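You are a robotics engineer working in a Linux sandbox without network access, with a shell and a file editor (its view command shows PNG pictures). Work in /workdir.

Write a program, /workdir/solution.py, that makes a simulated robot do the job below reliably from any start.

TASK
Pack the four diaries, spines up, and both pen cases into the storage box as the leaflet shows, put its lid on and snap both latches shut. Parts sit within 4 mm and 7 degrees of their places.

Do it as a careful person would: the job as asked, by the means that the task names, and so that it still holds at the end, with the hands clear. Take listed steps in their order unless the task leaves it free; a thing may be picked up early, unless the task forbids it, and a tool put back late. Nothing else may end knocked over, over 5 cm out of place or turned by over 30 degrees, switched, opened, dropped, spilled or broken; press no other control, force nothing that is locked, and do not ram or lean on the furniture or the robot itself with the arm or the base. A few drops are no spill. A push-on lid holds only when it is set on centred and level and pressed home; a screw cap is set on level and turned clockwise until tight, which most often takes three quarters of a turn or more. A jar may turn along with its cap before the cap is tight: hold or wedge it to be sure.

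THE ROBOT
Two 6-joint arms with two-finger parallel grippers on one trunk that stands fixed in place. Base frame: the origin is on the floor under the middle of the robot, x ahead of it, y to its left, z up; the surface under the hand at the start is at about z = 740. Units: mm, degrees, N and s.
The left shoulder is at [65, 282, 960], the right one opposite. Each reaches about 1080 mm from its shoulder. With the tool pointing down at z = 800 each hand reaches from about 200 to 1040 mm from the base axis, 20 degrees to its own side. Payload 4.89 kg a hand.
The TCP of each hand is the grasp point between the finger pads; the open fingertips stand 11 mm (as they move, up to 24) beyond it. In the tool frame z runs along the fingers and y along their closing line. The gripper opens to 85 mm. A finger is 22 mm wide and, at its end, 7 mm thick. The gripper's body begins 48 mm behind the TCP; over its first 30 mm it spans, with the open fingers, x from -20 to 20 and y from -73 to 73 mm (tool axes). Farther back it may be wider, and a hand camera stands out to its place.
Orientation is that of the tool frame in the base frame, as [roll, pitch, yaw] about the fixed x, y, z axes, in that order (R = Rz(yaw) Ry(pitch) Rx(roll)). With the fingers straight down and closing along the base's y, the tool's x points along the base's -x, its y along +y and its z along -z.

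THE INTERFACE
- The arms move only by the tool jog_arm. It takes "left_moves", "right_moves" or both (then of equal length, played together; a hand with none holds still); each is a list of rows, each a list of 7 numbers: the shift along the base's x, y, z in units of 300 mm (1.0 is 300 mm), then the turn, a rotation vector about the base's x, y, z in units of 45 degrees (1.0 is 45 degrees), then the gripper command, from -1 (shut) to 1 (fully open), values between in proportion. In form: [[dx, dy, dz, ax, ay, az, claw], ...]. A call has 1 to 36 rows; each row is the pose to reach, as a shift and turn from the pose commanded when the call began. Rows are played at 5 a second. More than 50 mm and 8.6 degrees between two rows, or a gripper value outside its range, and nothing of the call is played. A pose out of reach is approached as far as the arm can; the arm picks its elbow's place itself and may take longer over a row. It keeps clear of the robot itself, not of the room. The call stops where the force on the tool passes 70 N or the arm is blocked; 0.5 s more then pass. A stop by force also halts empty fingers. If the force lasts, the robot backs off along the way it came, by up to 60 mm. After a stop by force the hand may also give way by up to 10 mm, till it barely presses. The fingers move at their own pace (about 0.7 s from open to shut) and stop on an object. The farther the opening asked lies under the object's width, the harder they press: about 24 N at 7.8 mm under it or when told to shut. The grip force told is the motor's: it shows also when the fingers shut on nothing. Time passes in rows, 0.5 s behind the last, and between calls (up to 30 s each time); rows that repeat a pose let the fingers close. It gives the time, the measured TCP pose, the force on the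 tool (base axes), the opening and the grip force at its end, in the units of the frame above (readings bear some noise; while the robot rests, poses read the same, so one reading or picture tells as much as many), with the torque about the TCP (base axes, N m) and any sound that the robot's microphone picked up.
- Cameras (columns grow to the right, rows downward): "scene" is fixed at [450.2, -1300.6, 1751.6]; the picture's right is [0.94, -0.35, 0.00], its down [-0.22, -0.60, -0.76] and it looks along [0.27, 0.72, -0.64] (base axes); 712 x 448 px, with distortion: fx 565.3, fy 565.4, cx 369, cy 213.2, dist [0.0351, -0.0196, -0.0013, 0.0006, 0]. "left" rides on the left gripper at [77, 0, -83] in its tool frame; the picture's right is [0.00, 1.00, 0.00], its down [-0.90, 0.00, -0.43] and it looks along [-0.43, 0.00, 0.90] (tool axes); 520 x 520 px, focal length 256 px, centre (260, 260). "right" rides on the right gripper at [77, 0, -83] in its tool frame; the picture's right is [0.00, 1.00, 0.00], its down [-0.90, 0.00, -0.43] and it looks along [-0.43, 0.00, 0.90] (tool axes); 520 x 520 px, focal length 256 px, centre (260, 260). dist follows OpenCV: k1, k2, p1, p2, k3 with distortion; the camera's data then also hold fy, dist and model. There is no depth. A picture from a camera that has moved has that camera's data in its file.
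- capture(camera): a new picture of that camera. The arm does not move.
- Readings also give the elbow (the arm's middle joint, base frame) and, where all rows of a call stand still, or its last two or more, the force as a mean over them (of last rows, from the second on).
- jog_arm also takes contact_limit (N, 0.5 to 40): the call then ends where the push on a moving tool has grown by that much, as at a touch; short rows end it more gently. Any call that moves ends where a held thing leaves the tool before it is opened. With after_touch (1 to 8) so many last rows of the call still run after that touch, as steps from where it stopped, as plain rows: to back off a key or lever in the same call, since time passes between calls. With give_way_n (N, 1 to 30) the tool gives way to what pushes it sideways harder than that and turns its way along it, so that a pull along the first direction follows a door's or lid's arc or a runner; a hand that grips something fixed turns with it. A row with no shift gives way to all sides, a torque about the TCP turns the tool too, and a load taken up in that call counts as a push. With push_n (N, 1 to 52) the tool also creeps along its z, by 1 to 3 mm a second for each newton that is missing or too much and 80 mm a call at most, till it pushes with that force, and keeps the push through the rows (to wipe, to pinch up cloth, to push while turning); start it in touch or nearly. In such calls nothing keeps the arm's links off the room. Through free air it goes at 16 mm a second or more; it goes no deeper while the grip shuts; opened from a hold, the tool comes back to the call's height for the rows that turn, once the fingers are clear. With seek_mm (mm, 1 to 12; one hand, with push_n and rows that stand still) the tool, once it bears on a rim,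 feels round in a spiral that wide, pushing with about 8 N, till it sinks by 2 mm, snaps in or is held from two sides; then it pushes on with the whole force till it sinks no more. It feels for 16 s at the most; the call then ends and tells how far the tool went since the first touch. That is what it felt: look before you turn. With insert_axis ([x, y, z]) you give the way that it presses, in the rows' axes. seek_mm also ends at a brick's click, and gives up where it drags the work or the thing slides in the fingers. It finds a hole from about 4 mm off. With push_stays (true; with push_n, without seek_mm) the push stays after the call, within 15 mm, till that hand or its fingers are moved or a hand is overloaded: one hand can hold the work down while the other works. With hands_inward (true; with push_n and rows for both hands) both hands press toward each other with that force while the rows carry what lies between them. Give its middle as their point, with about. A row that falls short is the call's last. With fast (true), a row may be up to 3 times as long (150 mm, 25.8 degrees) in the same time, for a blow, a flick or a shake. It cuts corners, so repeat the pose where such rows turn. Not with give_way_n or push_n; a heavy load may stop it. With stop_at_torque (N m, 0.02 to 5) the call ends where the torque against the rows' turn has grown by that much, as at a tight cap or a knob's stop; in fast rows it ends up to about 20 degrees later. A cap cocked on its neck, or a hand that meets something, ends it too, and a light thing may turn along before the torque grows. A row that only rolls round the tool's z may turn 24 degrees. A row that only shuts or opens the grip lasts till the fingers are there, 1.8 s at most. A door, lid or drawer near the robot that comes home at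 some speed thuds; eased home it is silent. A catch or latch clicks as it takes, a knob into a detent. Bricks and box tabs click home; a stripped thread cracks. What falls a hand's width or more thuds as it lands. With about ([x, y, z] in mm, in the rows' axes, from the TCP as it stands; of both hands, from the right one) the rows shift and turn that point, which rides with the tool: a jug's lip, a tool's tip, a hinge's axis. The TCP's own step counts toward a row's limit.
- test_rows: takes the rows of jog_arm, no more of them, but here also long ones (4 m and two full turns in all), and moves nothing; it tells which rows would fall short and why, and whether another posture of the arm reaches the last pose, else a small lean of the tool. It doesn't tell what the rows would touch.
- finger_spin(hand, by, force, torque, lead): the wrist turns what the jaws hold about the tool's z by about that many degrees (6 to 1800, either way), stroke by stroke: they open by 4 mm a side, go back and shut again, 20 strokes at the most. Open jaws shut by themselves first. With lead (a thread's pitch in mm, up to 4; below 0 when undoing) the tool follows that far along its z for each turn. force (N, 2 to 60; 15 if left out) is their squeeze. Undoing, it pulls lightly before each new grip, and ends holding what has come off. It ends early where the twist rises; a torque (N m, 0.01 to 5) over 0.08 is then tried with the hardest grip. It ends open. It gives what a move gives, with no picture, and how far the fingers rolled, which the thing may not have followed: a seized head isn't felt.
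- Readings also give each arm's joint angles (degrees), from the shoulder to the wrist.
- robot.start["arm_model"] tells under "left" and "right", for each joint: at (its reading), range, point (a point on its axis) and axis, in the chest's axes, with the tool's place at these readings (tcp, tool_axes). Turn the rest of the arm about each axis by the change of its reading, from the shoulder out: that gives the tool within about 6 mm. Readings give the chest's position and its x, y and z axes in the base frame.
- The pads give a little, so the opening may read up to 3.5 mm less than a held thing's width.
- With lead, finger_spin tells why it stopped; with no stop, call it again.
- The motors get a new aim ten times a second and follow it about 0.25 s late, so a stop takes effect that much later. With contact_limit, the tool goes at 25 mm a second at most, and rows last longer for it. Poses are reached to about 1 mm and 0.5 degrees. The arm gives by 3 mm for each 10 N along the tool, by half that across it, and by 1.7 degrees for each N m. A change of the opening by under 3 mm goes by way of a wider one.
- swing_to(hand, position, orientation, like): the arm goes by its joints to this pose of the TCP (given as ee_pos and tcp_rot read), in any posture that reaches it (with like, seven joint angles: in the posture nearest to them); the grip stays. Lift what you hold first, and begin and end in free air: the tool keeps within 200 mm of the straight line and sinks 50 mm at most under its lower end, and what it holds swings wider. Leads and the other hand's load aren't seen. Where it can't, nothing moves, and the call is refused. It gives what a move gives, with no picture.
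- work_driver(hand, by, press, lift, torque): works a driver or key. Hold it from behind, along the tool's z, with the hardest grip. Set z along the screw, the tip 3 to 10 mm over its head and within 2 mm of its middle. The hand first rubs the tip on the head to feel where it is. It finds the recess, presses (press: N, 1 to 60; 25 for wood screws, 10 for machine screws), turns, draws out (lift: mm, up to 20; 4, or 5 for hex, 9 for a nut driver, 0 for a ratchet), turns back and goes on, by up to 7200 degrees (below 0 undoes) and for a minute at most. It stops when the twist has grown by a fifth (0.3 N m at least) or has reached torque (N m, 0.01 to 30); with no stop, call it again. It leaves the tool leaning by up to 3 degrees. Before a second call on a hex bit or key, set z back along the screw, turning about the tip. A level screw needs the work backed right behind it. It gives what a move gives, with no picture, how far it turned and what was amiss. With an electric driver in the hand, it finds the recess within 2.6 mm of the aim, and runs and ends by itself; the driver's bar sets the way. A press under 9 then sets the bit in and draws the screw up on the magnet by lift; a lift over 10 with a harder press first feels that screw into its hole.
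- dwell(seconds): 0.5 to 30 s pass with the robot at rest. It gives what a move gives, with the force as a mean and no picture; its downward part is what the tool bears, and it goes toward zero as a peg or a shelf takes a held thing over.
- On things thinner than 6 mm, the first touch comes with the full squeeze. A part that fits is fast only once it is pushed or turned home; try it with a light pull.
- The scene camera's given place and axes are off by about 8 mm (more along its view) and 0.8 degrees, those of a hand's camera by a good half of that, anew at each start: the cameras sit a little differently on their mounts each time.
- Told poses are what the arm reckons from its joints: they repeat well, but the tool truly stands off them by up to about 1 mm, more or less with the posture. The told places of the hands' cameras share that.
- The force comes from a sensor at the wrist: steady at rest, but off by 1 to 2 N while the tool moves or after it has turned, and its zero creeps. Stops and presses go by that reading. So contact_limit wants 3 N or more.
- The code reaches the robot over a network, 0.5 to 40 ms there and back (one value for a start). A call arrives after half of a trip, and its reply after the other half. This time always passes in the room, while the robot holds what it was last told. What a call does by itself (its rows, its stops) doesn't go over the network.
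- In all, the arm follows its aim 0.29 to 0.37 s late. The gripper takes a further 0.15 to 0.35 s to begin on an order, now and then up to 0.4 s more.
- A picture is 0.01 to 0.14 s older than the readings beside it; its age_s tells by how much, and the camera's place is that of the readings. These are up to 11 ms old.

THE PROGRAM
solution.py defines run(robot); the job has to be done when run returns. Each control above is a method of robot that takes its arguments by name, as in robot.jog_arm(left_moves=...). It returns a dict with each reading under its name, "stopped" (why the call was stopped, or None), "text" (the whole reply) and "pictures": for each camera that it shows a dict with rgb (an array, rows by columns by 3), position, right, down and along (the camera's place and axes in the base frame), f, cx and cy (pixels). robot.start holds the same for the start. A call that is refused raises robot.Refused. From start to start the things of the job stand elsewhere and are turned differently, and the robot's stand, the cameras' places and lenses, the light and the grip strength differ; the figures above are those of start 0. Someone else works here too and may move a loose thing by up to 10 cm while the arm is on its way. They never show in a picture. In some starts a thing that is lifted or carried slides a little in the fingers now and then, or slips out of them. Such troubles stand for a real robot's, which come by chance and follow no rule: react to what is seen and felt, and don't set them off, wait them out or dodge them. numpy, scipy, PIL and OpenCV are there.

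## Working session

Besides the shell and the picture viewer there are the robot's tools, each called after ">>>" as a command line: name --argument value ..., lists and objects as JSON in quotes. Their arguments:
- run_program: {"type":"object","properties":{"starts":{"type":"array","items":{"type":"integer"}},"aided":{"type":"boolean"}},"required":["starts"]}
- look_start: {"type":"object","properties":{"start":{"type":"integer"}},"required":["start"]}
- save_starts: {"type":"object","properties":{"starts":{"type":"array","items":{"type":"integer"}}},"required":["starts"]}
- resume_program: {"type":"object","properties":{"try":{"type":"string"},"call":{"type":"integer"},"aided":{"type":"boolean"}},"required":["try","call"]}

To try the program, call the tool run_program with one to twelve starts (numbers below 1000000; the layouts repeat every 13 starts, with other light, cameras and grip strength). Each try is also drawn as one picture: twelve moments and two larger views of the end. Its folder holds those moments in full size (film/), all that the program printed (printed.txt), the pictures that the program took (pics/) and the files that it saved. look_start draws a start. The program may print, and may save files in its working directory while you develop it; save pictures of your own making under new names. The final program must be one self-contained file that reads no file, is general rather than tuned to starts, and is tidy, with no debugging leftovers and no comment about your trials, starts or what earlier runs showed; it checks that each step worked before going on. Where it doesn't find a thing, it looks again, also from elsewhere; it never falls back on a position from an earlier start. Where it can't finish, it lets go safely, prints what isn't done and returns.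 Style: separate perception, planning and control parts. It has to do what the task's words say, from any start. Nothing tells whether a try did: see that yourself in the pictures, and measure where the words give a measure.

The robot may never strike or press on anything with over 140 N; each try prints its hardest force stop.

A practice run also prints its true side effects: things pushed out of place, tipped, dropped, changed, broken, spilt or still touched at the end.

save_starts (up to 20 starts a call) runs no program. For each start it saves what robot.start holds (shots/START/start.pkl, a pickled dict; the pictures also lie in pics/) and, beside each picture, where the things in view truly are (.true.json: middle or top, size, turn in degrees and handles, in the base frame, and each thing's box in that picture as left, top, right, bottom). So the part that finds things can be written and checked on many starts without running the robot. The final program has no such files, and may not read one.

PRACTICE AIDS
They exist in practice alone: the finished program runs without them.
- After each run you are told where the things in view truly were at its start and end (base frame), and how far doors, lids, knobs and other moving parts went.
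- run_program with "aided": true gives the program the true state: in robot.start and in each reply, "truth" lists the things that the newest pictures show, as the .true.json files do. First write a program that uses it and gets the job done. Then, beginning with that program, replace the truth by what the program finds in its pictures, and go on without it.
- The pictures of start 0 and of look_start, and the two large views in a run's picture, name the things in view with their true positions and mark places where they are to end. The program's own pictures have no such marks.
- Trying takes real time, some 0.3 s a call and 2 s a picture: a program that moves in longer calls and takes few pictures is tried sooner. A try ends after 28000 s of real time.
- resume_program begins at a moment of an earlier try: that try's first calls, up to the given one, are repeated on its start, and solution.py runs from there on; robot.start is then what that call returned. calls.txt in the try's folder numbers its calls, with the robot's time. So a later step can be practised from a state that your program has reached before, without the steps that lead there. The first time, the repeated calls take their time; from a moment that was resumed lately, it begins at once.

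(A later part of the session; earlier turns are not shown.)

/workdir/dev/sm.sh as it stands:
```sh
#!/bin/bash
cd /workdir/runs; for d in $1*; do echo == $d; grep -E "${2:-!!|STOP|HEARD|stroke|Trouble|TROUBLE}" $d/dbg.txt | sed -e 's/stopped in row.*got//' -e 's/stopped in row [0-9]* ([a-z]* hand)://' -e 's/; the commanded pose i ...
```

>>> run_program --starts '[260,268,272,261,263,264,265,269,270,271]' --aided true

```text
start 260: the program ran to its end; ended at 779 s after 323 calls; force stops 0; side effects: none; picture: runs/022_start260/film.png
truly, at the start (base frame, mm): ribbed storage box middle [856.0, -67.0, 822.0], turned -8.0 degrees; blue diary middle [781.0, 215.0, 812.0], turned -168.0 degrees; pink diary middle [927.0, 245.0, 812.0], turned -168.0 degrees; purple diary middle [729.0, 205.0, 812.0], turned -168.0 degrees; white diary middle [875.0, 235.0, 812.0], turned -168.0 degrees; green pen case middle [828.0, 225.0, 810.0], turned -168.0 degrees; yellow pen case middle [682.0, 195.0, 810.0], turned -168.0 degrees; handled box lid middle [903.0, -564.0, 760.0], turned -108.0 degrees; left ribbed box latch middle [672.0, -41.0, 876.0], turned to 120.0 degrees (shut 0.0, open 120.0); book rack middle [807.0, 221.0, 762.0], turned 12.0 degrees
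truly, at the end (base frame, mm): ribbed storage box middle [843.0, -70.0, 822.0], turned -29.0 degrees; blue diary middle [745.0, -17.0, 806.0], turned 151.0 degrees; pink diary middle [788.0, -40.0, 806.0], turned 151.0 degrees; purple diary middle [830.0, -63.0, 806.0], turned 151.0 degrees; white diary middle [873.0, -86.0, 806.0], turned 151.0 degrees; green pen case middle [911.0, -107.0, 804.0], turned 152.0 degrees; yellow pen case middle [945.0, -125.0, 804.0], turned 151.0 degrees; handled box lid middle [843.0, -70.0, 912.0], turned -29.0 degrees; left ribbed box latch middle [695.0, 11.0, 902.0], turned to -0.0 degrees (shut 0.0, open 120.0)
truly, parts that move: left ribbed box latch turns from 0 (shut) to 120 (open) degrees: 120 at the start, -0 to 120 on the way, -0 at the end; right ribbed box latch turns from 0 (shut) to 120 (open) degrees: 120 at the start, -0 to 120 on the way, -0 at the end
The box is packed and latched.

start 268: the program ran to its end; ended at 802 s after 310 calls; force stops 0; side effects: none; picture: runs/022_start268/film.png
truly, at the start (base frame, mm): ribbed storage box middle [834.0, -187.0, 822.0], turned 168.0 degrees; blue diary middle [782.0, 246.0, 812.0], turned 157.0 degrees; pink diary middle [920.0, 189.0, 812.0], turned 157.0 degrees; purple diary middle [733.0, 267.0, 812.0], turned 157.0 degrees; white diary middle [871.0, 209.0, 812.0], turned 157.0 degrees; green pen case middle [827.0, 228.0, 810.0], turned 157.0 degrees; yellow pen case middle [689.0, 285.0, 810.0], turned 157.0 degrees; handled box lid middle [936.0, -560.0, 760.0], turned -3.0 degrees; right ribbed box latch middle [653.0, -148.0, 876.0], turned to 120.0 degrees (shut 0.0, open 120.0); book rack middle [807.0, 236.0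, 762.0], turned -23.0 degrees
truly, at the end (base frame, mm): ribbed storage box middle [838.0, -190.0, 822.0], turned 155.0 degrees; blue diary middle [938.0, -239.0, 806.0], turned -25.0 degrees; pink diary middle [894.0, -217.0, 806.0], turned -25.0 degrees; purple diary middle [850.0, -196.0, 806.0], turned -25.0 degrees; white diary middle [809.0, -176.0, 806.0], turned -25.0 degrees; green pen case middle [769.0, -157.0, 804.0], turned -25.0 degrees; yellow pen case middle [733.0, -141.0, 804.0], turned -25.0 degrees; handled box lid middle [839.0, -190.0, 912.0], turned 155.0 degrees; right ribbed box latch middle [686.0, -118.0, 902.0], turned to -0.0 degrees (shut 0.0, open 120.0)
truly, parts that move: right ribbed box latch turns from 0 (shut) to 120 (open) degrees: 120 at the start, -0 to 120 on the way, -0 at the end; left ribbed box latch turns from 0 (shut) to 120 (open) degrees: 120 at the start, -0 to 120 on the way, -0 at the end
The box is packed and latched.

start 272: the program ran to its end; ended at 769 s after 315 calls; force stops 0; side effects: none; picture: runs/022_start272/film.png
truly, at the start (base frame, mm): ribbed storage box middle [852.0, -243.0, 822.0], turned -168.0 degrees; blue diary middle [757.0, 112.0, 812.0], turned -176.0 degrees; pink diary middle [906.0, 123.0, 812.0], turned -176.0 degrees; purple diary middle [704.0, 108.0, 812.0], turned -176.0 degrees; white diary middle [853.0, 119.0, 812.0], turned -176.0 degrees; green pen case middle [805.0, 115.0, 810.0], turned -176.0 degrees; yellow pen case middle [656.0, 104.0, 810.0], turned -176.0 degrees; handled box lid middle [802.0, -606.0, 760.0], turned 177.0 degrees; right ribbed box latch middle [671.0, -280.0, 876.0], turned to 120.0 degrees (shut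 0.0, open 120.0); book rack middle [783.0, 114.0, 762.0], turned 4.0 degrees; left ribbed box latch middle [1034.0, -205.0, 876.0], turned to 120.0 degrees (shut 0.0, open 120.0)
truly, at the end (base frame, mm): ribbed storage box middle [816.0, -241.0, 822.0], turned -142.0 degrees; blue diary middle [904.0, -173.0, 806.0], turned 38.0 degrees; pink diary middle [865.0, -203.0, 806.0], turned 38.0 degrees; purple diary middle [827.0, -232.0, 806.0], turned 38.0 degrees; white diary middle [791.0, -263.0, 806.0], turned 38.0 degrees; green pen case middle [755.0, -288.0, 804.0], turned 38.0 degrees; yellow pen case middle [725.0, -312.0, 804.0], turned 38.0 degrees; handled box lid middle [816.0, -240.0, 912.0], turned 38.0 degrees; right ribbed box latch middle [684.0, -344.0, 902.0], turned to -0.0 degrees (shut 0.0, open 120.0)
truly, parts that move: right ribbed box latch turns from 0 (shut) to 120 (open) degrees: 120 at the start, -0 to 120 on the way, -0 at the end; left ribbed box latch turns from 0 (shut) to 120 (open) degrees: 120 at the start, -0 to 120 on the way, -0 at the end
While packing the white diary: the white diary is not in the fingers.
The box is packed and latched.

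start 261: the program ran to its end; ended at 648 s after 275 calls; force stops 0; side effects: none; picture: runs/022_start261/film.png
truly, at the start (base frame, mm): ribbed storage box middle [835.0, -160.0, 822.0], turned 85.0 degrees; blue diary middle [827.0, 165.0, 812.0], turned -179.0 degrees; pink diary middle [976.0, 169.0, 812.0], turned -179.0 degrees; purple diary middle [774.0, 164.0, 812.0], turned -179.0 degrees; white diary middle [923.0, 168.0, 812.0], turned -179.0 degrees; green pen case middle [875.0, 166.0, 810.0], turned -179.0 degrees; yellow pen case middle [726.0, 162.0, 810.0], turned -179.0 degrees; handled box lid middle [832.0, -590.0, 760.0], turned -68.0 degrees; left ribbed box latch middle [817.0, -344.0, 876.0], turned to 120.0 degrees (shut 0.0, open 120.0); right ribbed box latch middle [852.0, 25.0, 876.0], turned to 120.0 degrees (shut 0.0, open 120.0)
truly, at the end (base frame, mm): ribbed storage box middle [835.0, -160.0, 822.0], turned 85.0 degrees; blue diary middle [824.0, -270.0, 806.0], turned -95.0 degrees; pink diary middle [829.0, -223.0, 806.0], turned -95.0 degrees; purple diary middle [833.0, -174.0, 806.0], turned -95.0 degrees; white diary middle [836.0, -125.0, 806.0], turned -95.0 degrees; green pen case middle [843.0, -84.0, 804.0], turned -95.0 degrees; yellow pen case middle [844.0, -45.0, 804.0], turned -96.0 degrees; handled box lid middle [835.0, -160.0, 912.0], turned 84.0 degrees; left ribbed box latch middle [819.0, -328.0, 902.0], turned to -0.0 degrees (shut 0.0, open 120.0)
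truly, parts that move: left ribbed box latch turns from 0 (shut) to 120 (open) degrees: 120 at the start, -0 to 120 on the way, -0 at the end; right ribbed box latch turns from 0 (shut) to 120 (open) degrees: 120 at the start, -0 to 120 on the way, -0 at the end
While packing the yellow pen case: the yellow pen case is not in the fingers.
The box is packed and latched.

start 263: the program ran to its end; ended at 674 s after 282 calls; force stops 0; side effects: none; picture: runs/022_start263/film.png
truly, at the start (base frame, mm): ribbed storage box middle [811.0, -331.0, 822.0], turned 88.0 degrees; blue diary middle [783.0, 1.0, 812.0], turned -174.0 degrees; pink diary middle [931.0, 16.0, 812.0], turned -174.0 degrees; purple diary middle [730.0, -4.0, 812.0], turned -174.0 degrees; white diary middle [878.0, 11.0, 812.0], turned -174.0 degrees; green pen case middle [831.0, 6.0, 810.0], turned -174.0 degrees; yellow pen case middle [682.0, -9.0, 810.0], turned -174.0 degrees; handled box lid middle [797.0, -698.0, 760.0], turned 93.0 degrees; right ribbed box latch middle [817.0, -146.0, 876.0], turned to 120.0 degrees (shut 0.0, open 120.0); book rack middle [809.0, 4.0, 762.0], turned 6.0 degrees
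truly, at the end (base frame, mm): ribbed storage box middle [812.0, -332.0, 822.0], turned 88.0 degrees; blue diary middle [808.0, -443.0, 806.0], turned -92.0 degrees; pink diary middle [809.0, -394.0, 806.0], turned -92.0 degrees; purple diary middle [811.0, -346.0, 806.0], turned -92.0 degrees; white diary middle [812.0, -300.0, 806.0], turned -92.0 degrees; green pen case middle [814.0, -255.0, 804.0], turned -92.0 degrees; yellow pen case middle [816.0, -216.0, 804.0], turned -92.0 degrees; handled box lid middle [812.0, -332.0, 912.0], turned -92.0 degrees
truly, parts that move: right ribbed box latch turns from 0 (shut) to 120 (open) degrees: 120 at the start, -0 to 120 on the way, -0 at the end; left ribbed box latch turns from 0 (shut) to 120 (open) degrees: 120 at the start, -0 to 120 on the way, -0 at the end
While putting the lid on: the lid is not in the fingers.
The box is packed and latched.

start 264: the program ran to its end; ended at 706 s after 291 calls; force stops 0; side effects: none; picture: runs/022_start264/film.png
truly, at the start (base frame, mm): ribbed storage box middle [791.0, -246.0, 822.0], turned -95.0 degrees; blue diary middle [802.0, 78.0, 812.0], turned -174.0 degrees; pink diary middle [950.0, 93.0, 812.0], turned -174.0 degrees; purple diary middle [749.0, 73.0, 812.0], turned -174.0 degrees; white diary middle [897.0, 88.0, 812.0], turned -174.0 degrees; green pen case middle [850.0, 83.0, 810.0], turned -174.0 degrees; yellow pen case middle [701.0, 68.0, 810.0], turned -174.0 degrees; handled box lid middle [845.0, -709.0, 760.0], turned -46.0 degrees; right ribbed box latch middle [773.0, -430.0, 876.0], turned to 120.0 degrees (shut 0.0, open 120.0); left ribbed box latch middle [809.0, -62.0, 876.0], turned to 120.0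 degrees (shut 0.0, open 120.0)
truly, at the end (base frame, mm): ribbed storage box middle [791.0, -247.0, 822.0], turned -96.0 degrees; blue diary middle [802.0, -136.0, 806.0], turned 85.0 degrees; pink diary middle [797.0, -185.0, 806.0], turned 84.0 degrees; purple diary middle [793.0, -234.0, 806.0], turned 85.0 degrees; white diary middle [787.0, -281.0, 806.0], turned 84.0 degrees; green pen case middle [782.0, -322.0, 804.0], turned -96.0 degrees; yellow pen case middle [779.0, -362.0, 804.0], turned 84.0 degrees; handled box lid middle [791.0, -247.0, 912.0], turned -96.0 degrees; right ribbed box latch middle [775.0, -414.0, 902.0], turned to -0.0 degrees (shut 0.0, open 120.0)
truly, parts that move: right ribbed box latch turns from 0 (shut) to 120 (open) degrees: 120 at the start, -0 to 120 on the way, -0 at the end; left ribbed box latch turns from 0 (shut) to 120 (open) degrees: 120 at the start, -0 to 120 on the way, -0 at the end
The box is packed and latched.

start 265: the program ran to its end; ended at 634 s after 268 calls; force stops 0; side effects: none; picture: runs/022_start265/film.png
truly, at the start (base frame, mm): ribbed storage box middle [803.0, -203.0, 822.0], turned -103.0 degrees; blue diary middle [761.0, 142.0, 812.0], turned 177.0 degrees; pink diary middle [909.0, 134.0, 812.0], turned 177.0 degrees; purple diary middle [708.0, 145.0, 812.0], turned 177.0 degrees; white diary middle [856.0, 137.0, 812.0], turned 177.0 degrees; green pen case middle [808.0, 139.0, 810.0], turned 177.0 degrees; yellow pen case middle [660.0, 147.0, 810.0], turned 177.0 degrees; handled box lid middle [901.0, -664.0, 760.0], turned 158.0 degrees; right ribbed box latch middle [762.0, -384.0, 876.0], turned to 120.0 degrees (shut 0.0, open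 120.0); left ribbed box latch middle [843.0, -22.0, 876.0], turned to 120.0 degrees (shut 0.0, open 120.0)
truly, at the end (base frame, mm): ribbed storage box middle [803.0, -202.0, 822.0], turned -102.0 degrees; blue diary middle [826.0, -93.0, 806.0], turned 78.0 degrees; pink diary middle [816.0, -141.0, 806.0], turned 77.0 degrees; purple diary middle [806.0, -188.0, 806.0], turned 77.0 degrees; white diary middle [794.0, -235.0, 806.0], turned 77.0 degrees; green pen case middle [786.0, -278.0, 804.0], turned 78.0 degrees; yellow pen case middle [777.0, -315.0, 804.0], turned 78.0 degrees; handled box lid middle [803.0, -202.0, 912.0], turned 78.0 degrees; right ribbed box latch middle [766.0, -366.0, 902.0], turned to -0.0 degrees (shut 0.0, open 120.0)
truly, parts that move: right ribbed box latch turns from 0 (shut) to 120 (open) degrees: 120 at the start, -0 to 120 on the way, -0 at the end; left ribbed box latch turns from 0 (shut) to 120 (open) degrees: 120 at the start, -0 to 120 on the way, -0 at the end
The box is packed and latched.

start 269: the program ran to its end; ended at 926 s after 401 calls; force stops 0; side effects: none; picture: runs/022_start269/film.png
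truly, at the start (base frame, mm): ribbed storage box middle [838.0, -192.0, 822.0], turned -68.0 degrees; blue diary middle [785.0, 89.0, 812.0], turned -164.0 degrees; pink diary middle [928.0, 129.0, 812.0], turned -164.0 degrees; purple diary middle [734.0, 75.0, 812.0], turned -164.0 degrees; white diary middle [877.0, 115.0, 812.0], turned -164.0 degrees; green pen case middle [831.0, 102.0, 810.0], turned -164.0 degrees; yellow pen case middle [688.0, 62.0, 810.0], turned -164.0 degrees; handled box lid middle [833.0, -629.0, 760.0], turned -120.0 degrees; left ribbed box latch middle [768.0, -21.0, 877.0], turned to 118.5 degrees (shut 0.0, open 120.0); right ribbed box latch middle [909.0, -363.0, 876.0], turned to 120.0 degrees (shut 0.0, open 120.0)
truly, at the end (base frame, mm): ribbed storage box middle [839.0, -194.0, 822.0], turned -68.0 degrees; blue diary middle [796.0, -92.0, 806.0], turned 112.0 degrees; pink diary middle [805.0, 82.0, 823.0], turned -164.0 degrees; purple diary middle [734.0, 75.0, 812.0], turned -164.0 degrees; white diary middle [877.0, 115.0, 812.0], turned -164.0 degrees; green pen case middle [836.0, 103.0, 811.0], turned -164.0 degrees; yellow pen case middle [688.0, 62.0, 810.0], turned -164.0 degrees; handled box lid middle [833.0, -629.0, 760.0], turned -120.0 degrees
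truly, parts that move: left ribbed box latch turns from 0 (shut) to 120 (open) degrees: 118.5 at the start, 72.2 to 118.5 on the way, 72.4 at the end; right ribbed box latch turns from 0 (shut) to 120 (open) degrees: 120 at the start, 120 to 120 on the way, 120 at the end
While packing the blue diary: the blue diary is not in the fingers.
While packing the pink diary: the right hand did not arrive: stopped in row 13 (right hand): the held thing left the tool; the commanded pose is now the measured one.
While packing the pink diary: not seen standing anywhere: green pen case.
While packing the pink diary: not seen standing anywhere: green pen case.
While packing the pink diary: not seen standing anywhere: green pen case.
Not done: packing the pink diary, packing the purple diary, packing the white diary, packing the yellow pen case, packing the green pen case, checking the packed box, putting the lid on, shutting the first latch, shutting the second latch.

start 270: the program ran to its end; ended at 566 s after 243 calls; force stops 0; side effects: none; picture: runs/022_start270/film.png
truly, at the start (base frame, mm): ribbed storage box middle [796.0, -246.0, 822.0], turned 93.0 degrees; blue diary middle [788.0, 94.0, 812.0], turned 161.0 degrees; pink diary middle [929.0, 44.0, 812.0], turned 161.0 degrees; purple diary middle [738.0, 111.0, 812.0], turned 161.0 degrees; white diary middle [879.0, 62.0, 812.0], turned 161.0 degrees; green pen case middle [834.0, 78.0, 810.0], turned 161.0 degrees; yellow pen case middle [693.0, 127.0, 810.0], turned 161.0 degrees; handled box lid middle [866.0, -625.0, 760.0], turned 6.0 degrees; right ribbed box latch middle [785.0, -61.0, 876.0], turned to 120.0 degrees (shut 0.0, open 120.0); left ribbed box latch middle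 [807.0, -431.0, 876.0], turned to 120.0 degrees (shut 0.0, open 120.0)
truly, at the end (base frame, mm): ribbed storage box middle [797.0, -245.0, 822.0], turned 93.0 degrees; blue diary middle [803.0, -355.0, 806.0], turned -87.0 degrees; pink diary middle [800.0, -307.0, 806.0], turned -87.0 degrees; purple diary middle [799.0, -259.0, 806.0], turned -86.0 degrees; white diary middle [795.0, -211.0, 806.0], turned -86.0 degrees; green pen case middle [792.0, -169.0, 804.0], turned -86.0 degrees; yellow pen case middle [790.0, -129.0, 804.0], turned -87.0 degrees; handled box lid middle [797.0, -244.0, 912.0], turned -87.0 degrees; left ribbed box latch middle [806.0, -413.0, 902.0], turned to -0.0 degrees (shut 0.0, open 120.0)
truly, parts that move: right ribbed box latch turns from 0 (shut) to 120 (open) degrees: 120 at the start, -0 to 120 on the way, -0 at the end; left ribbed box latch turns from 0 (shut) to 120 (open) degrees: 120 at the start, -0 to 120 on the way, -0 at the end
The box is packed and latched.

start 271: the program ran to its end; ended at 561 s after 240 calls; force stops 0; side effects: none; picture: runs/022_start271/film.png
truly, at the start (base frame, mm): ribbed storage box middle [836.0, -167.0, 822.0], turned -81.0 degrees; blue diary middle [770.0, 191.0, 812.0], turned 166.0 degrees; pink diary middle [914.0, 154.0, 812.0], turned 166.0 degrees; purple diary middle [719.0, 204.0, 812.0], turned 166.0 degrees; white diary middle [863.0, 167.0, 812.0], turned 166.0 degrees; green pen case middle [817.0, 179.0, 810.0], turned 166.0 degrees; yellow pen case middle [672.0, 216.0, 810.0], turned 166.0 degrees; handled box lid middle [951.0, -592.0, 760.0], turned -178.0 degrees; right ribbed box latch middle [865.0, -349.0, 876.0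], turned to 120.0 degrees (shut 0.0, open 120.0); left ribbed box latch middle [807.0, 16.0, 876.0], turned to 120.0 degrees (shut 0.0, open 120.0); book rack middle [796.0, 184.0, 762.0], turned -14.0 degrees
truly, at the end (base frame, mm): ribbed storage box middle [836.0, -165.0, 822.0], turned -81.0 degrees; blue diary middle [818.0, -55.0, 806.0], turned 99.0 degrees; pink diary middle [826.0, -103.0, 806.0], turned 99.0 degrees; purple diary middle [833.0, -151.0, 806.0], turned 98.0 degrees; white diary middle [838.0, -200.0, 806.0], turned 99.0 degrees; green pen case middle [847.0, -241.0, 804.0], turned -81.0 degrees; yellow pen case middle [852.0, -280.0, 804.0], turned 99.0 degrees; handled box lid middle [836.0, -165.0, 912.0], turned -82.0 degrees
truly, parts that move: right ribbed box latch turns from 0 (shut) to 120 (open) degrees: 120 at the start, -0 to 120 on the way, -0 at the end; left ribbed box latch turns from 0 (shut) to 120 (open) degrees: 120 at the start, -0 to 120 on the way, -0 at the end
The box is packed and latched.
```

```bash
cd /workdir/dev; ./sm.sh 022 'FELL|left the tool|MOVED [^r]' 12 | cut -c1-170; grep -n -B14 -A22 "left the tool" /workdir/runs/022_start269/dbg.txt | tail -38 | cut -c1-180
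```

```text
== 022_start260
== 022_start261
[160 390s] !!FELL yellow pen case [843, -52, 864] -95.0 -> [844, -45, 804] -96.0 tilt 0 since 159
[160 390s] STOP right the held thing left the tool None [844.6, -56.7, 910.4] [0, -0.2, 0.1] 0.0
== 022_start263
[197 470s] !!MOVED handled box lid [797, -698, 760] 93.0 -> [845, -723, 760] 94.0 tilt 0 since 196
== 022_start264
== 022_start265
== 022_start268
== 022_start269
[53 126s] STOP right the held thing left the tool None [783.6, 88, 914.3] [0, 0.2, -0.4] 0.0
[115 276s] !!FELL pink diary [783, 88, 852] -164.0 -> [805, 82, 823] -164.0 tilt 19 since 114
[115 276s] STOP right the held thing left the tool None [775.1, 81.9, 1040.1] [-0.3, 0.1, 0.2] 0.0
[115 276s] TROUBLE the right hand did not arrive: the held thing left the tool None
== 022_start270
== 022_start271
== 022_start272
[153 381s] STOP right the held thing left the tool None [845.1, 108.7, 910.4] [0.3, -0.1, 0.1] 0.0
35-[81 193s]   seat blue d [-0.1  0.1  2.4  0.1 -0.1  0.3] (True, 5, 0)
36-[84 198s]     box  sup 0.98 n 102 d 0.2  true-est [-0.4  1.  -0.5] yaw -0.1 tilt 0/0.0
37-[84 198s]     thing blue d sup 1.00 n 80 d 0.1 0.42 true-est [-0.3 -0.3  0. ] yaw -0.1 tilt 0/0.0
38-[84 198s]   home blue d [-0.7 -0.2 -0. ]
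39-[84 198s] PLAN pink diary left cost 3.6 lean -7 tip [ 0.  0. 98.] cam [ -0.   89.5 194.8] 0,11 -> blue diary False 0 (6.1s)
40-[89 212s]     thing pink d sup 1.00 n 80 d 0.2 0.69 true-est [-0.2 -0.   0. ] yaw 0.3 tilt 0/0.0
41-[97 231s]     hand pink d sup 1.00 n 47 d 2.2 [-0.2  1.5 -2.8  0.6 -0.   0.1] true-est [-0.1  0.2  2.4] yaw 0.1 tilt 0/0.6
42-[99 237s]     hand pink d sup 1.00 n 45 d 2.9 [-0.1  0.3  1.9  0.  -0.   0.1] true-est [ 0.6 -1.   0.3] yaw 0.1 tilt 0/0.3
43-[102 246s] STOP left stopped in row 14 (left hand): the force on the tool changed by as much as was asked; the commanded pose now lies on the row's line, as far along as the too
44-[102 246s]   seat pink d [-0.8  0.7 -2.4  0.3  0.3  0.2] (True, 0, 0)
45-[105 250s]     thing pink d sup 1.00 n 79 d 0.2 0.66 true-est [0.3 0.1 0. ] yaw -0.2 tilt 0/0.0
46-[105 250s] PLAN pink diary right cost 0.0 lean 0 tip [ 0.  0. 98.] cam [ -0. -77. 205.] 0,11 -> pink diary True 0 (0.6s)
47-[110 263s]     thing pink d sup 1.00 n 78 d 0.2 0.64 true-est [-0.  -0.3  0. ] yaw 0.0 tilt 0/0.0
48-[115 276s] !!FELL pink diary [783.0, 88.0, 852.0] -164.0 -> [805.0, 82.0, 823.0] -164.0 tilt 19 since 114
49:[115 276s] STOP right stopped in row 13 (right hand): the held thing left the tool; the commanded pose is now the measured one None [775.1, 81.9, 1040.1] [-0.3, 0.1, 0.2] 0.0
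50:[115 276s]   TROUBLE  the right hand did not arrive: stopped in row 13 (right hand): the held thing left the tool; the commanded pose is now the measured one None
51-[119 283s]     box  sup 0.98 n 200 d 0.2  true-est [-0.4  0.6 -0.5] yaw -0.1 tilt 0/0.0
52-[122 287s]     thing blue d sup 1.00 n 80 d 0.4 0.47 true-est [-0.1 -1.   0. ] yaw -0.4 tilt 0/0.0
53-[122 287s]     thing pink d sup 0.21 n 15 d 3.8 0.15 true-est [  4.7 -17.9  11. ] yaw 6.9 tilt 19/0.0
54-[122 287s]     thing pink d sup 0.96 n 77 d 0.5 0.52 true-est [-20.7  -4.3  11. ] yaw 0.3 tilt 19/0.0
55-[122 287s]     thing purple sup 1.00 n 65 d 0.5 0.42 true-est [-0.9  0.1 -0. ] yaw 0.3 tilt 0/0.0
56-[122 287s]     thing white  sup 1.00 n 79 d 0.5 0.92 true-est [-1.1 -1.   0. ] yaw 0.5 tilt 0/0.0
57-[122 287s]     thing yellow sup 1.00 n 80 d 0.5 0.83 true-est [-0.5 -0.   0. ] yaw 0.3 tilt 0/0.0
58-[122 287s]     thing green  sup 0.98 n 62 d 0.8 0.00 true-est [-6.1 -0.7  1. ] yaw 0.6 tilt 5/0.0
59-[122 287s]     thing green  sup 0.78 n 62 d 0.8 0.00 true-est [-6.1 -0.7  1. ] yaw 0.6 tilt 5/0.0
60-[122 287s]     thing green  sup 0.76 n 61 d 0.8 0.00 true-est [-9.4 -4.9  7. ] yaw 0.6 tilt 5/0.0
61-[122 287s]     thing lid sup 0.00 n 0 d 10.0 1.21 true-est [  1.8 -16.7   0.3] yaw -3.9 tilt 0/0.0
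62-[122 287s]     thing lid sup 0.46 n 58 d 0.4 0.91 true-est [ 449.3 -211.3    0.3] yaw 37.8 tilt 0/0.0
63-[122 287s]     thing lid sup 0.44 n 55 d 0.4 0.70 true-est [-174.1 -415.7 -151.7] yaw -52.2 tilt 0/0.0
64-[125 294s]     thing green  sup 0.81 n 29 d 1.0 0.02 true-est [-5.2 -1.3  1. ] yaw 0.4 tilt 5/0.0
65-[125 294s]     thing green  sup 0.60 n 28 d 10.0 0.02 true-est [-5.2 10.1  1. ] yaw 0.5 tilt 5/0.0
66-[125 294s]     thing green  sup 0.75 n 33 d 0.9 0.04 true-est [-7.3 -2.2  7. ] yaw 0.5 tilt 5/0.0
67-[125 294s]     thing lid sup 0.00 n 0 d 10.0 0.00 true-est [  1.8 -16.7   0.3] yaw -3.9 tilt 0/0.0
68-[125 294s]     thing lid sup 0.48 n 50 d 0.5 0.94 true-est [-230.  -421.3    0.3] yaw -52.2 tilt 0/0.0
69-[125 294s]     thing lid sup 0.42 n 27 d 0.4 0.93 true-est [-158.9 -394.1 -151.7] yaw -52.2 tilt 0/0.0
70-[131 308s]     thing green  sup 1.00 n 78 d 0.4 0.02 true-est [-5.7  0.1  1. ] yaw 0.3 tilt 5/0.0
71-[131 308s]     thing green  sup 0.97 n 78 d 0.4 0.02 true-est [-5.7  0.1  1. ] yaw 0.3 tilt 5/0.0
72-[131 308s]     thing green  sup 0.93 n 74 d 0.5 0.01 true-est [-7.5  0.2  7. ] yaw 0.5 tilt 5/0.0
```

View /workdir/runs/022_start269/film.png

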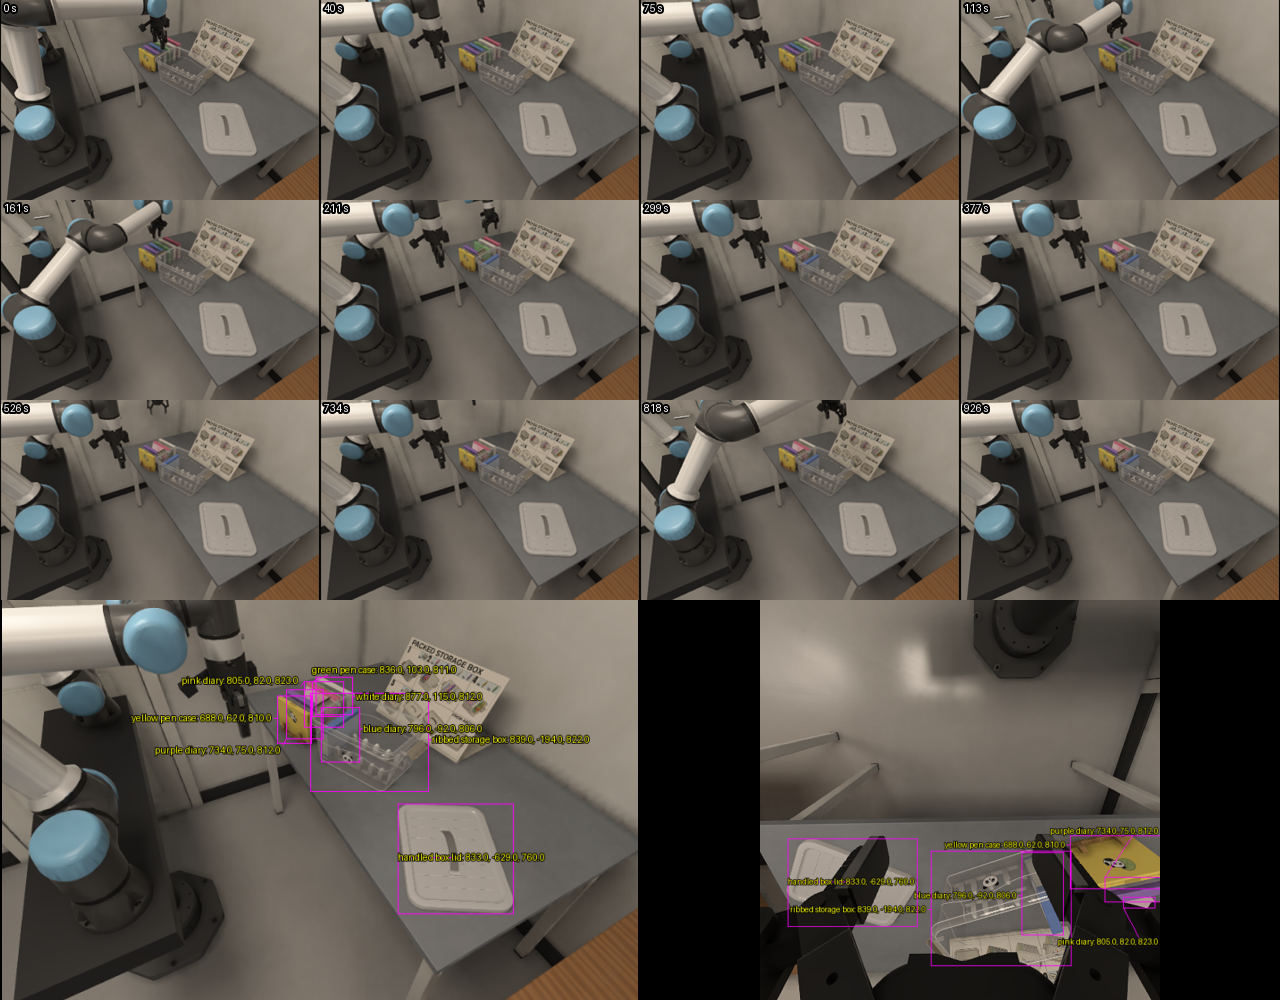

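```bash
cd /workdir/dev; grep -B12 -A2 "left the tool" /workdir/runs/022_start261/dbg.txt | cut -c1-170; grep -E "^(15[5-9]|160) " /workdir/runs/022_start261/calls.txt | cut -c1-160;  grep -E "^(11[2-5]) " /workdir/runs/022_start269/calls.txt | cut -c1-160; head -3 /workdir/runs/022_start269/calls.txt | cut -c1-200; grep -c SLID /workdir/runs/02[0-2]*/dbg.txt | tr '\n' ' ' | sed 's#/workdir/runs/##g; s#/dbg.txt##g'; grep -h SLID /workdir/runs/022*/dbg.txt | cut -c1-120
```

```text
[140 340s]   seat white  [0.2 0.6 0.4 0.2 0.  0.1] (True, 0, 0)
[143 344s]     box  sup 0.91 n 87 d 0.2  true-est [-0.  -0.6 -0.5] yaw 0.3 tilt 0/0.0
[143 344s]     thing white  sup 1.00 n 80 d 0.1 0.78 true-est [0.5 1.6 0. ] yaw 0.3 tilt 0/0.0
[143 344s]   home white  [1.4 1.1 0. ]
[143 344s] PLAN yellow pen case right cost 5.0 lean 0 tip [  0.   0. 104.] cam [ -0.  77. 211.] 0,11 -> yellow pen case True 0 (1.7s)
[148 358s]     thing yellow sup 1.00 n 80 d 0.3 0.88 true-est [-0.1  0.2  0. ] yaw -0.7 tilt 0/0.0
[152 369s] !!SLID yellow pen case [ 0.6  0.2 68.1] -> [ 1.3  0.1 77.9] tilt 0 1 since 151
[156 378s]     hand yellow sup 0.98 n 58 d 0.7 [ -0.1   0.7 -10.9  -0.4   0.    0.1] true-est [-0.5  0.1  0.9] yaw -0.1 tilt 6/6.5
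[156 378s]     box  sup 0.99 n 101 d 0.2  true-est [-0.6 -0.5 -0.5] yaw 0.2 tilt 0/0.0
[158 386s]     hand yellow sup 0.98 n 58 d 0.8 [-0.1  0.3 -0.2  0.1 -0.   0.1] true-est [-0.4 -0.5  1.1] yaw -0.1 tilt 6/5.7
[158 386s]     box  sup 1.00 n 46 d 0.3  true-est [-0.5 -0.4 -0.5] yaw 0.2 tilt 0/0.0
[160 390s] !!FELL yellow pen case [843.0, -52.0, 864.0] -95.0 -> [844.0, -45.0, 804.0] -96.0 tilt 0 since 159
[160 390s] STOP right stopped in row 10 (right hand): the held thing left the tool; the commanded pose is now the measured one None [844.6, -56.7, 910.4] [0.0, -0.2, 0.1]
[161 392s]   TROUBLE  the yellow pen case is not in the fingers None
[165 398s]     box  sup 0.90 n 157 d 0.2  true-est [-0.1 -0.9 -0.5] yaw 0.2 tilt 0/0.0
155 378.4 s jog_arm
156 378.4 s capture
157 385.6 s jog_arm
158 385.6 s capture
159 387.1 s jog_arm
160 389.6 s jog_arm
112 268.9 s jog_arm
113 270.2 s jog_arm
114 273.3 s jog_arm
115 276.3 s jog_arm
1 2.5 s jog_arm
2 4.0 s jog_arm
3 6.5 s jog_arm
020_start0:0 020_start12:0 020_start2:5 020_start6:2 020_start7:5 020_start8:0 021_start0:0 021_start1:0 021_start10:0 021_start11:0 021_start12:0 021_start3:0 021_start4:0 021_start8:0 021_start9:0 022_start260:0 022_start261:4 022_start263:1 022_start264:1 022_start265:3 022_start268:0 022_start269:0 022_start270:0 022_start271:3 022_start272:3 [67 162s] !!SLID blue diary [-0.6  0.6 70.9] -> [-0.2 -0.5 75.1] tilt 0 0 since 66
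[71 172s] !!SLID blue diary [ 0.2 -0.5 75.3] -> [ 0. -0. 79.] tilt 5 5 since 70
[152 369s] !!SLID yellow pen case [ 0.6  0.2 68.1] -> [ 1.3  0.1 77.9] tilt 0 1 since 151
[211 508s] !!SLID handled box lid [-0.1 -0.7 22.2] -> [ 0.8 -0.3 26.2] tilt 1 0 since 210
[164 394s] !!SLID yellow pen case [ 0.2 -0.1 68.2] -> [ 0.1  0.4 73.7] tilt 5 5 since 163
[77 189s] !!SLID pink diary [-13.5   0.3  57.9] -> [-16.1  -0.6  63.4] tilt 3 9 since 76
[77 184s] !!SLID pink diary [-4.5  0.5 61.1] -> [-3.8 -1.1 66.3] tilt 10 6 since 76
[98 237s] !!SLID purple diary [ 0.1  0.3 60.4] -> [ 0.7  0.9 66.3] tilt 2 0 since 97
[165 403s] !!SLID green pen case [-16.1  -0.1  60.1] -> [-13.5   0.9  65.2] tilt 0 3 since 164
[110 256s] !!SLID white diary [ 3.1  0.3 61.1] -> [ 8.6  0.3 67.1] tilt 4 9 since 109
[111 260s] !!SLID white diary [ 8.6  0.3 67.1] -> [12.6  0.2 71.3] tilt 9 5 since 110
[150 356s] !!SLID green pen case [11.5  0.1 61.6] -> [ 8.3  0.1 64.6] tilt 8 12 since 149
[91 228s] !!SLID pink diary [-0.7  0.2 60.2] -> [ 0.2 -0.5 64.3] tilt 8 0 since 90
[113 283s] !!SLID pink diary [ 0.4 -0.3 60.5] -> [-0.2 -0.3 66.9] tilt 3 0 since 112
[204 506s] !!SLID yellow pen case [ 1.1 -0.  67.6] -> [ 0.4 -0.5 73.7] tilt 3 5 since 203
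```

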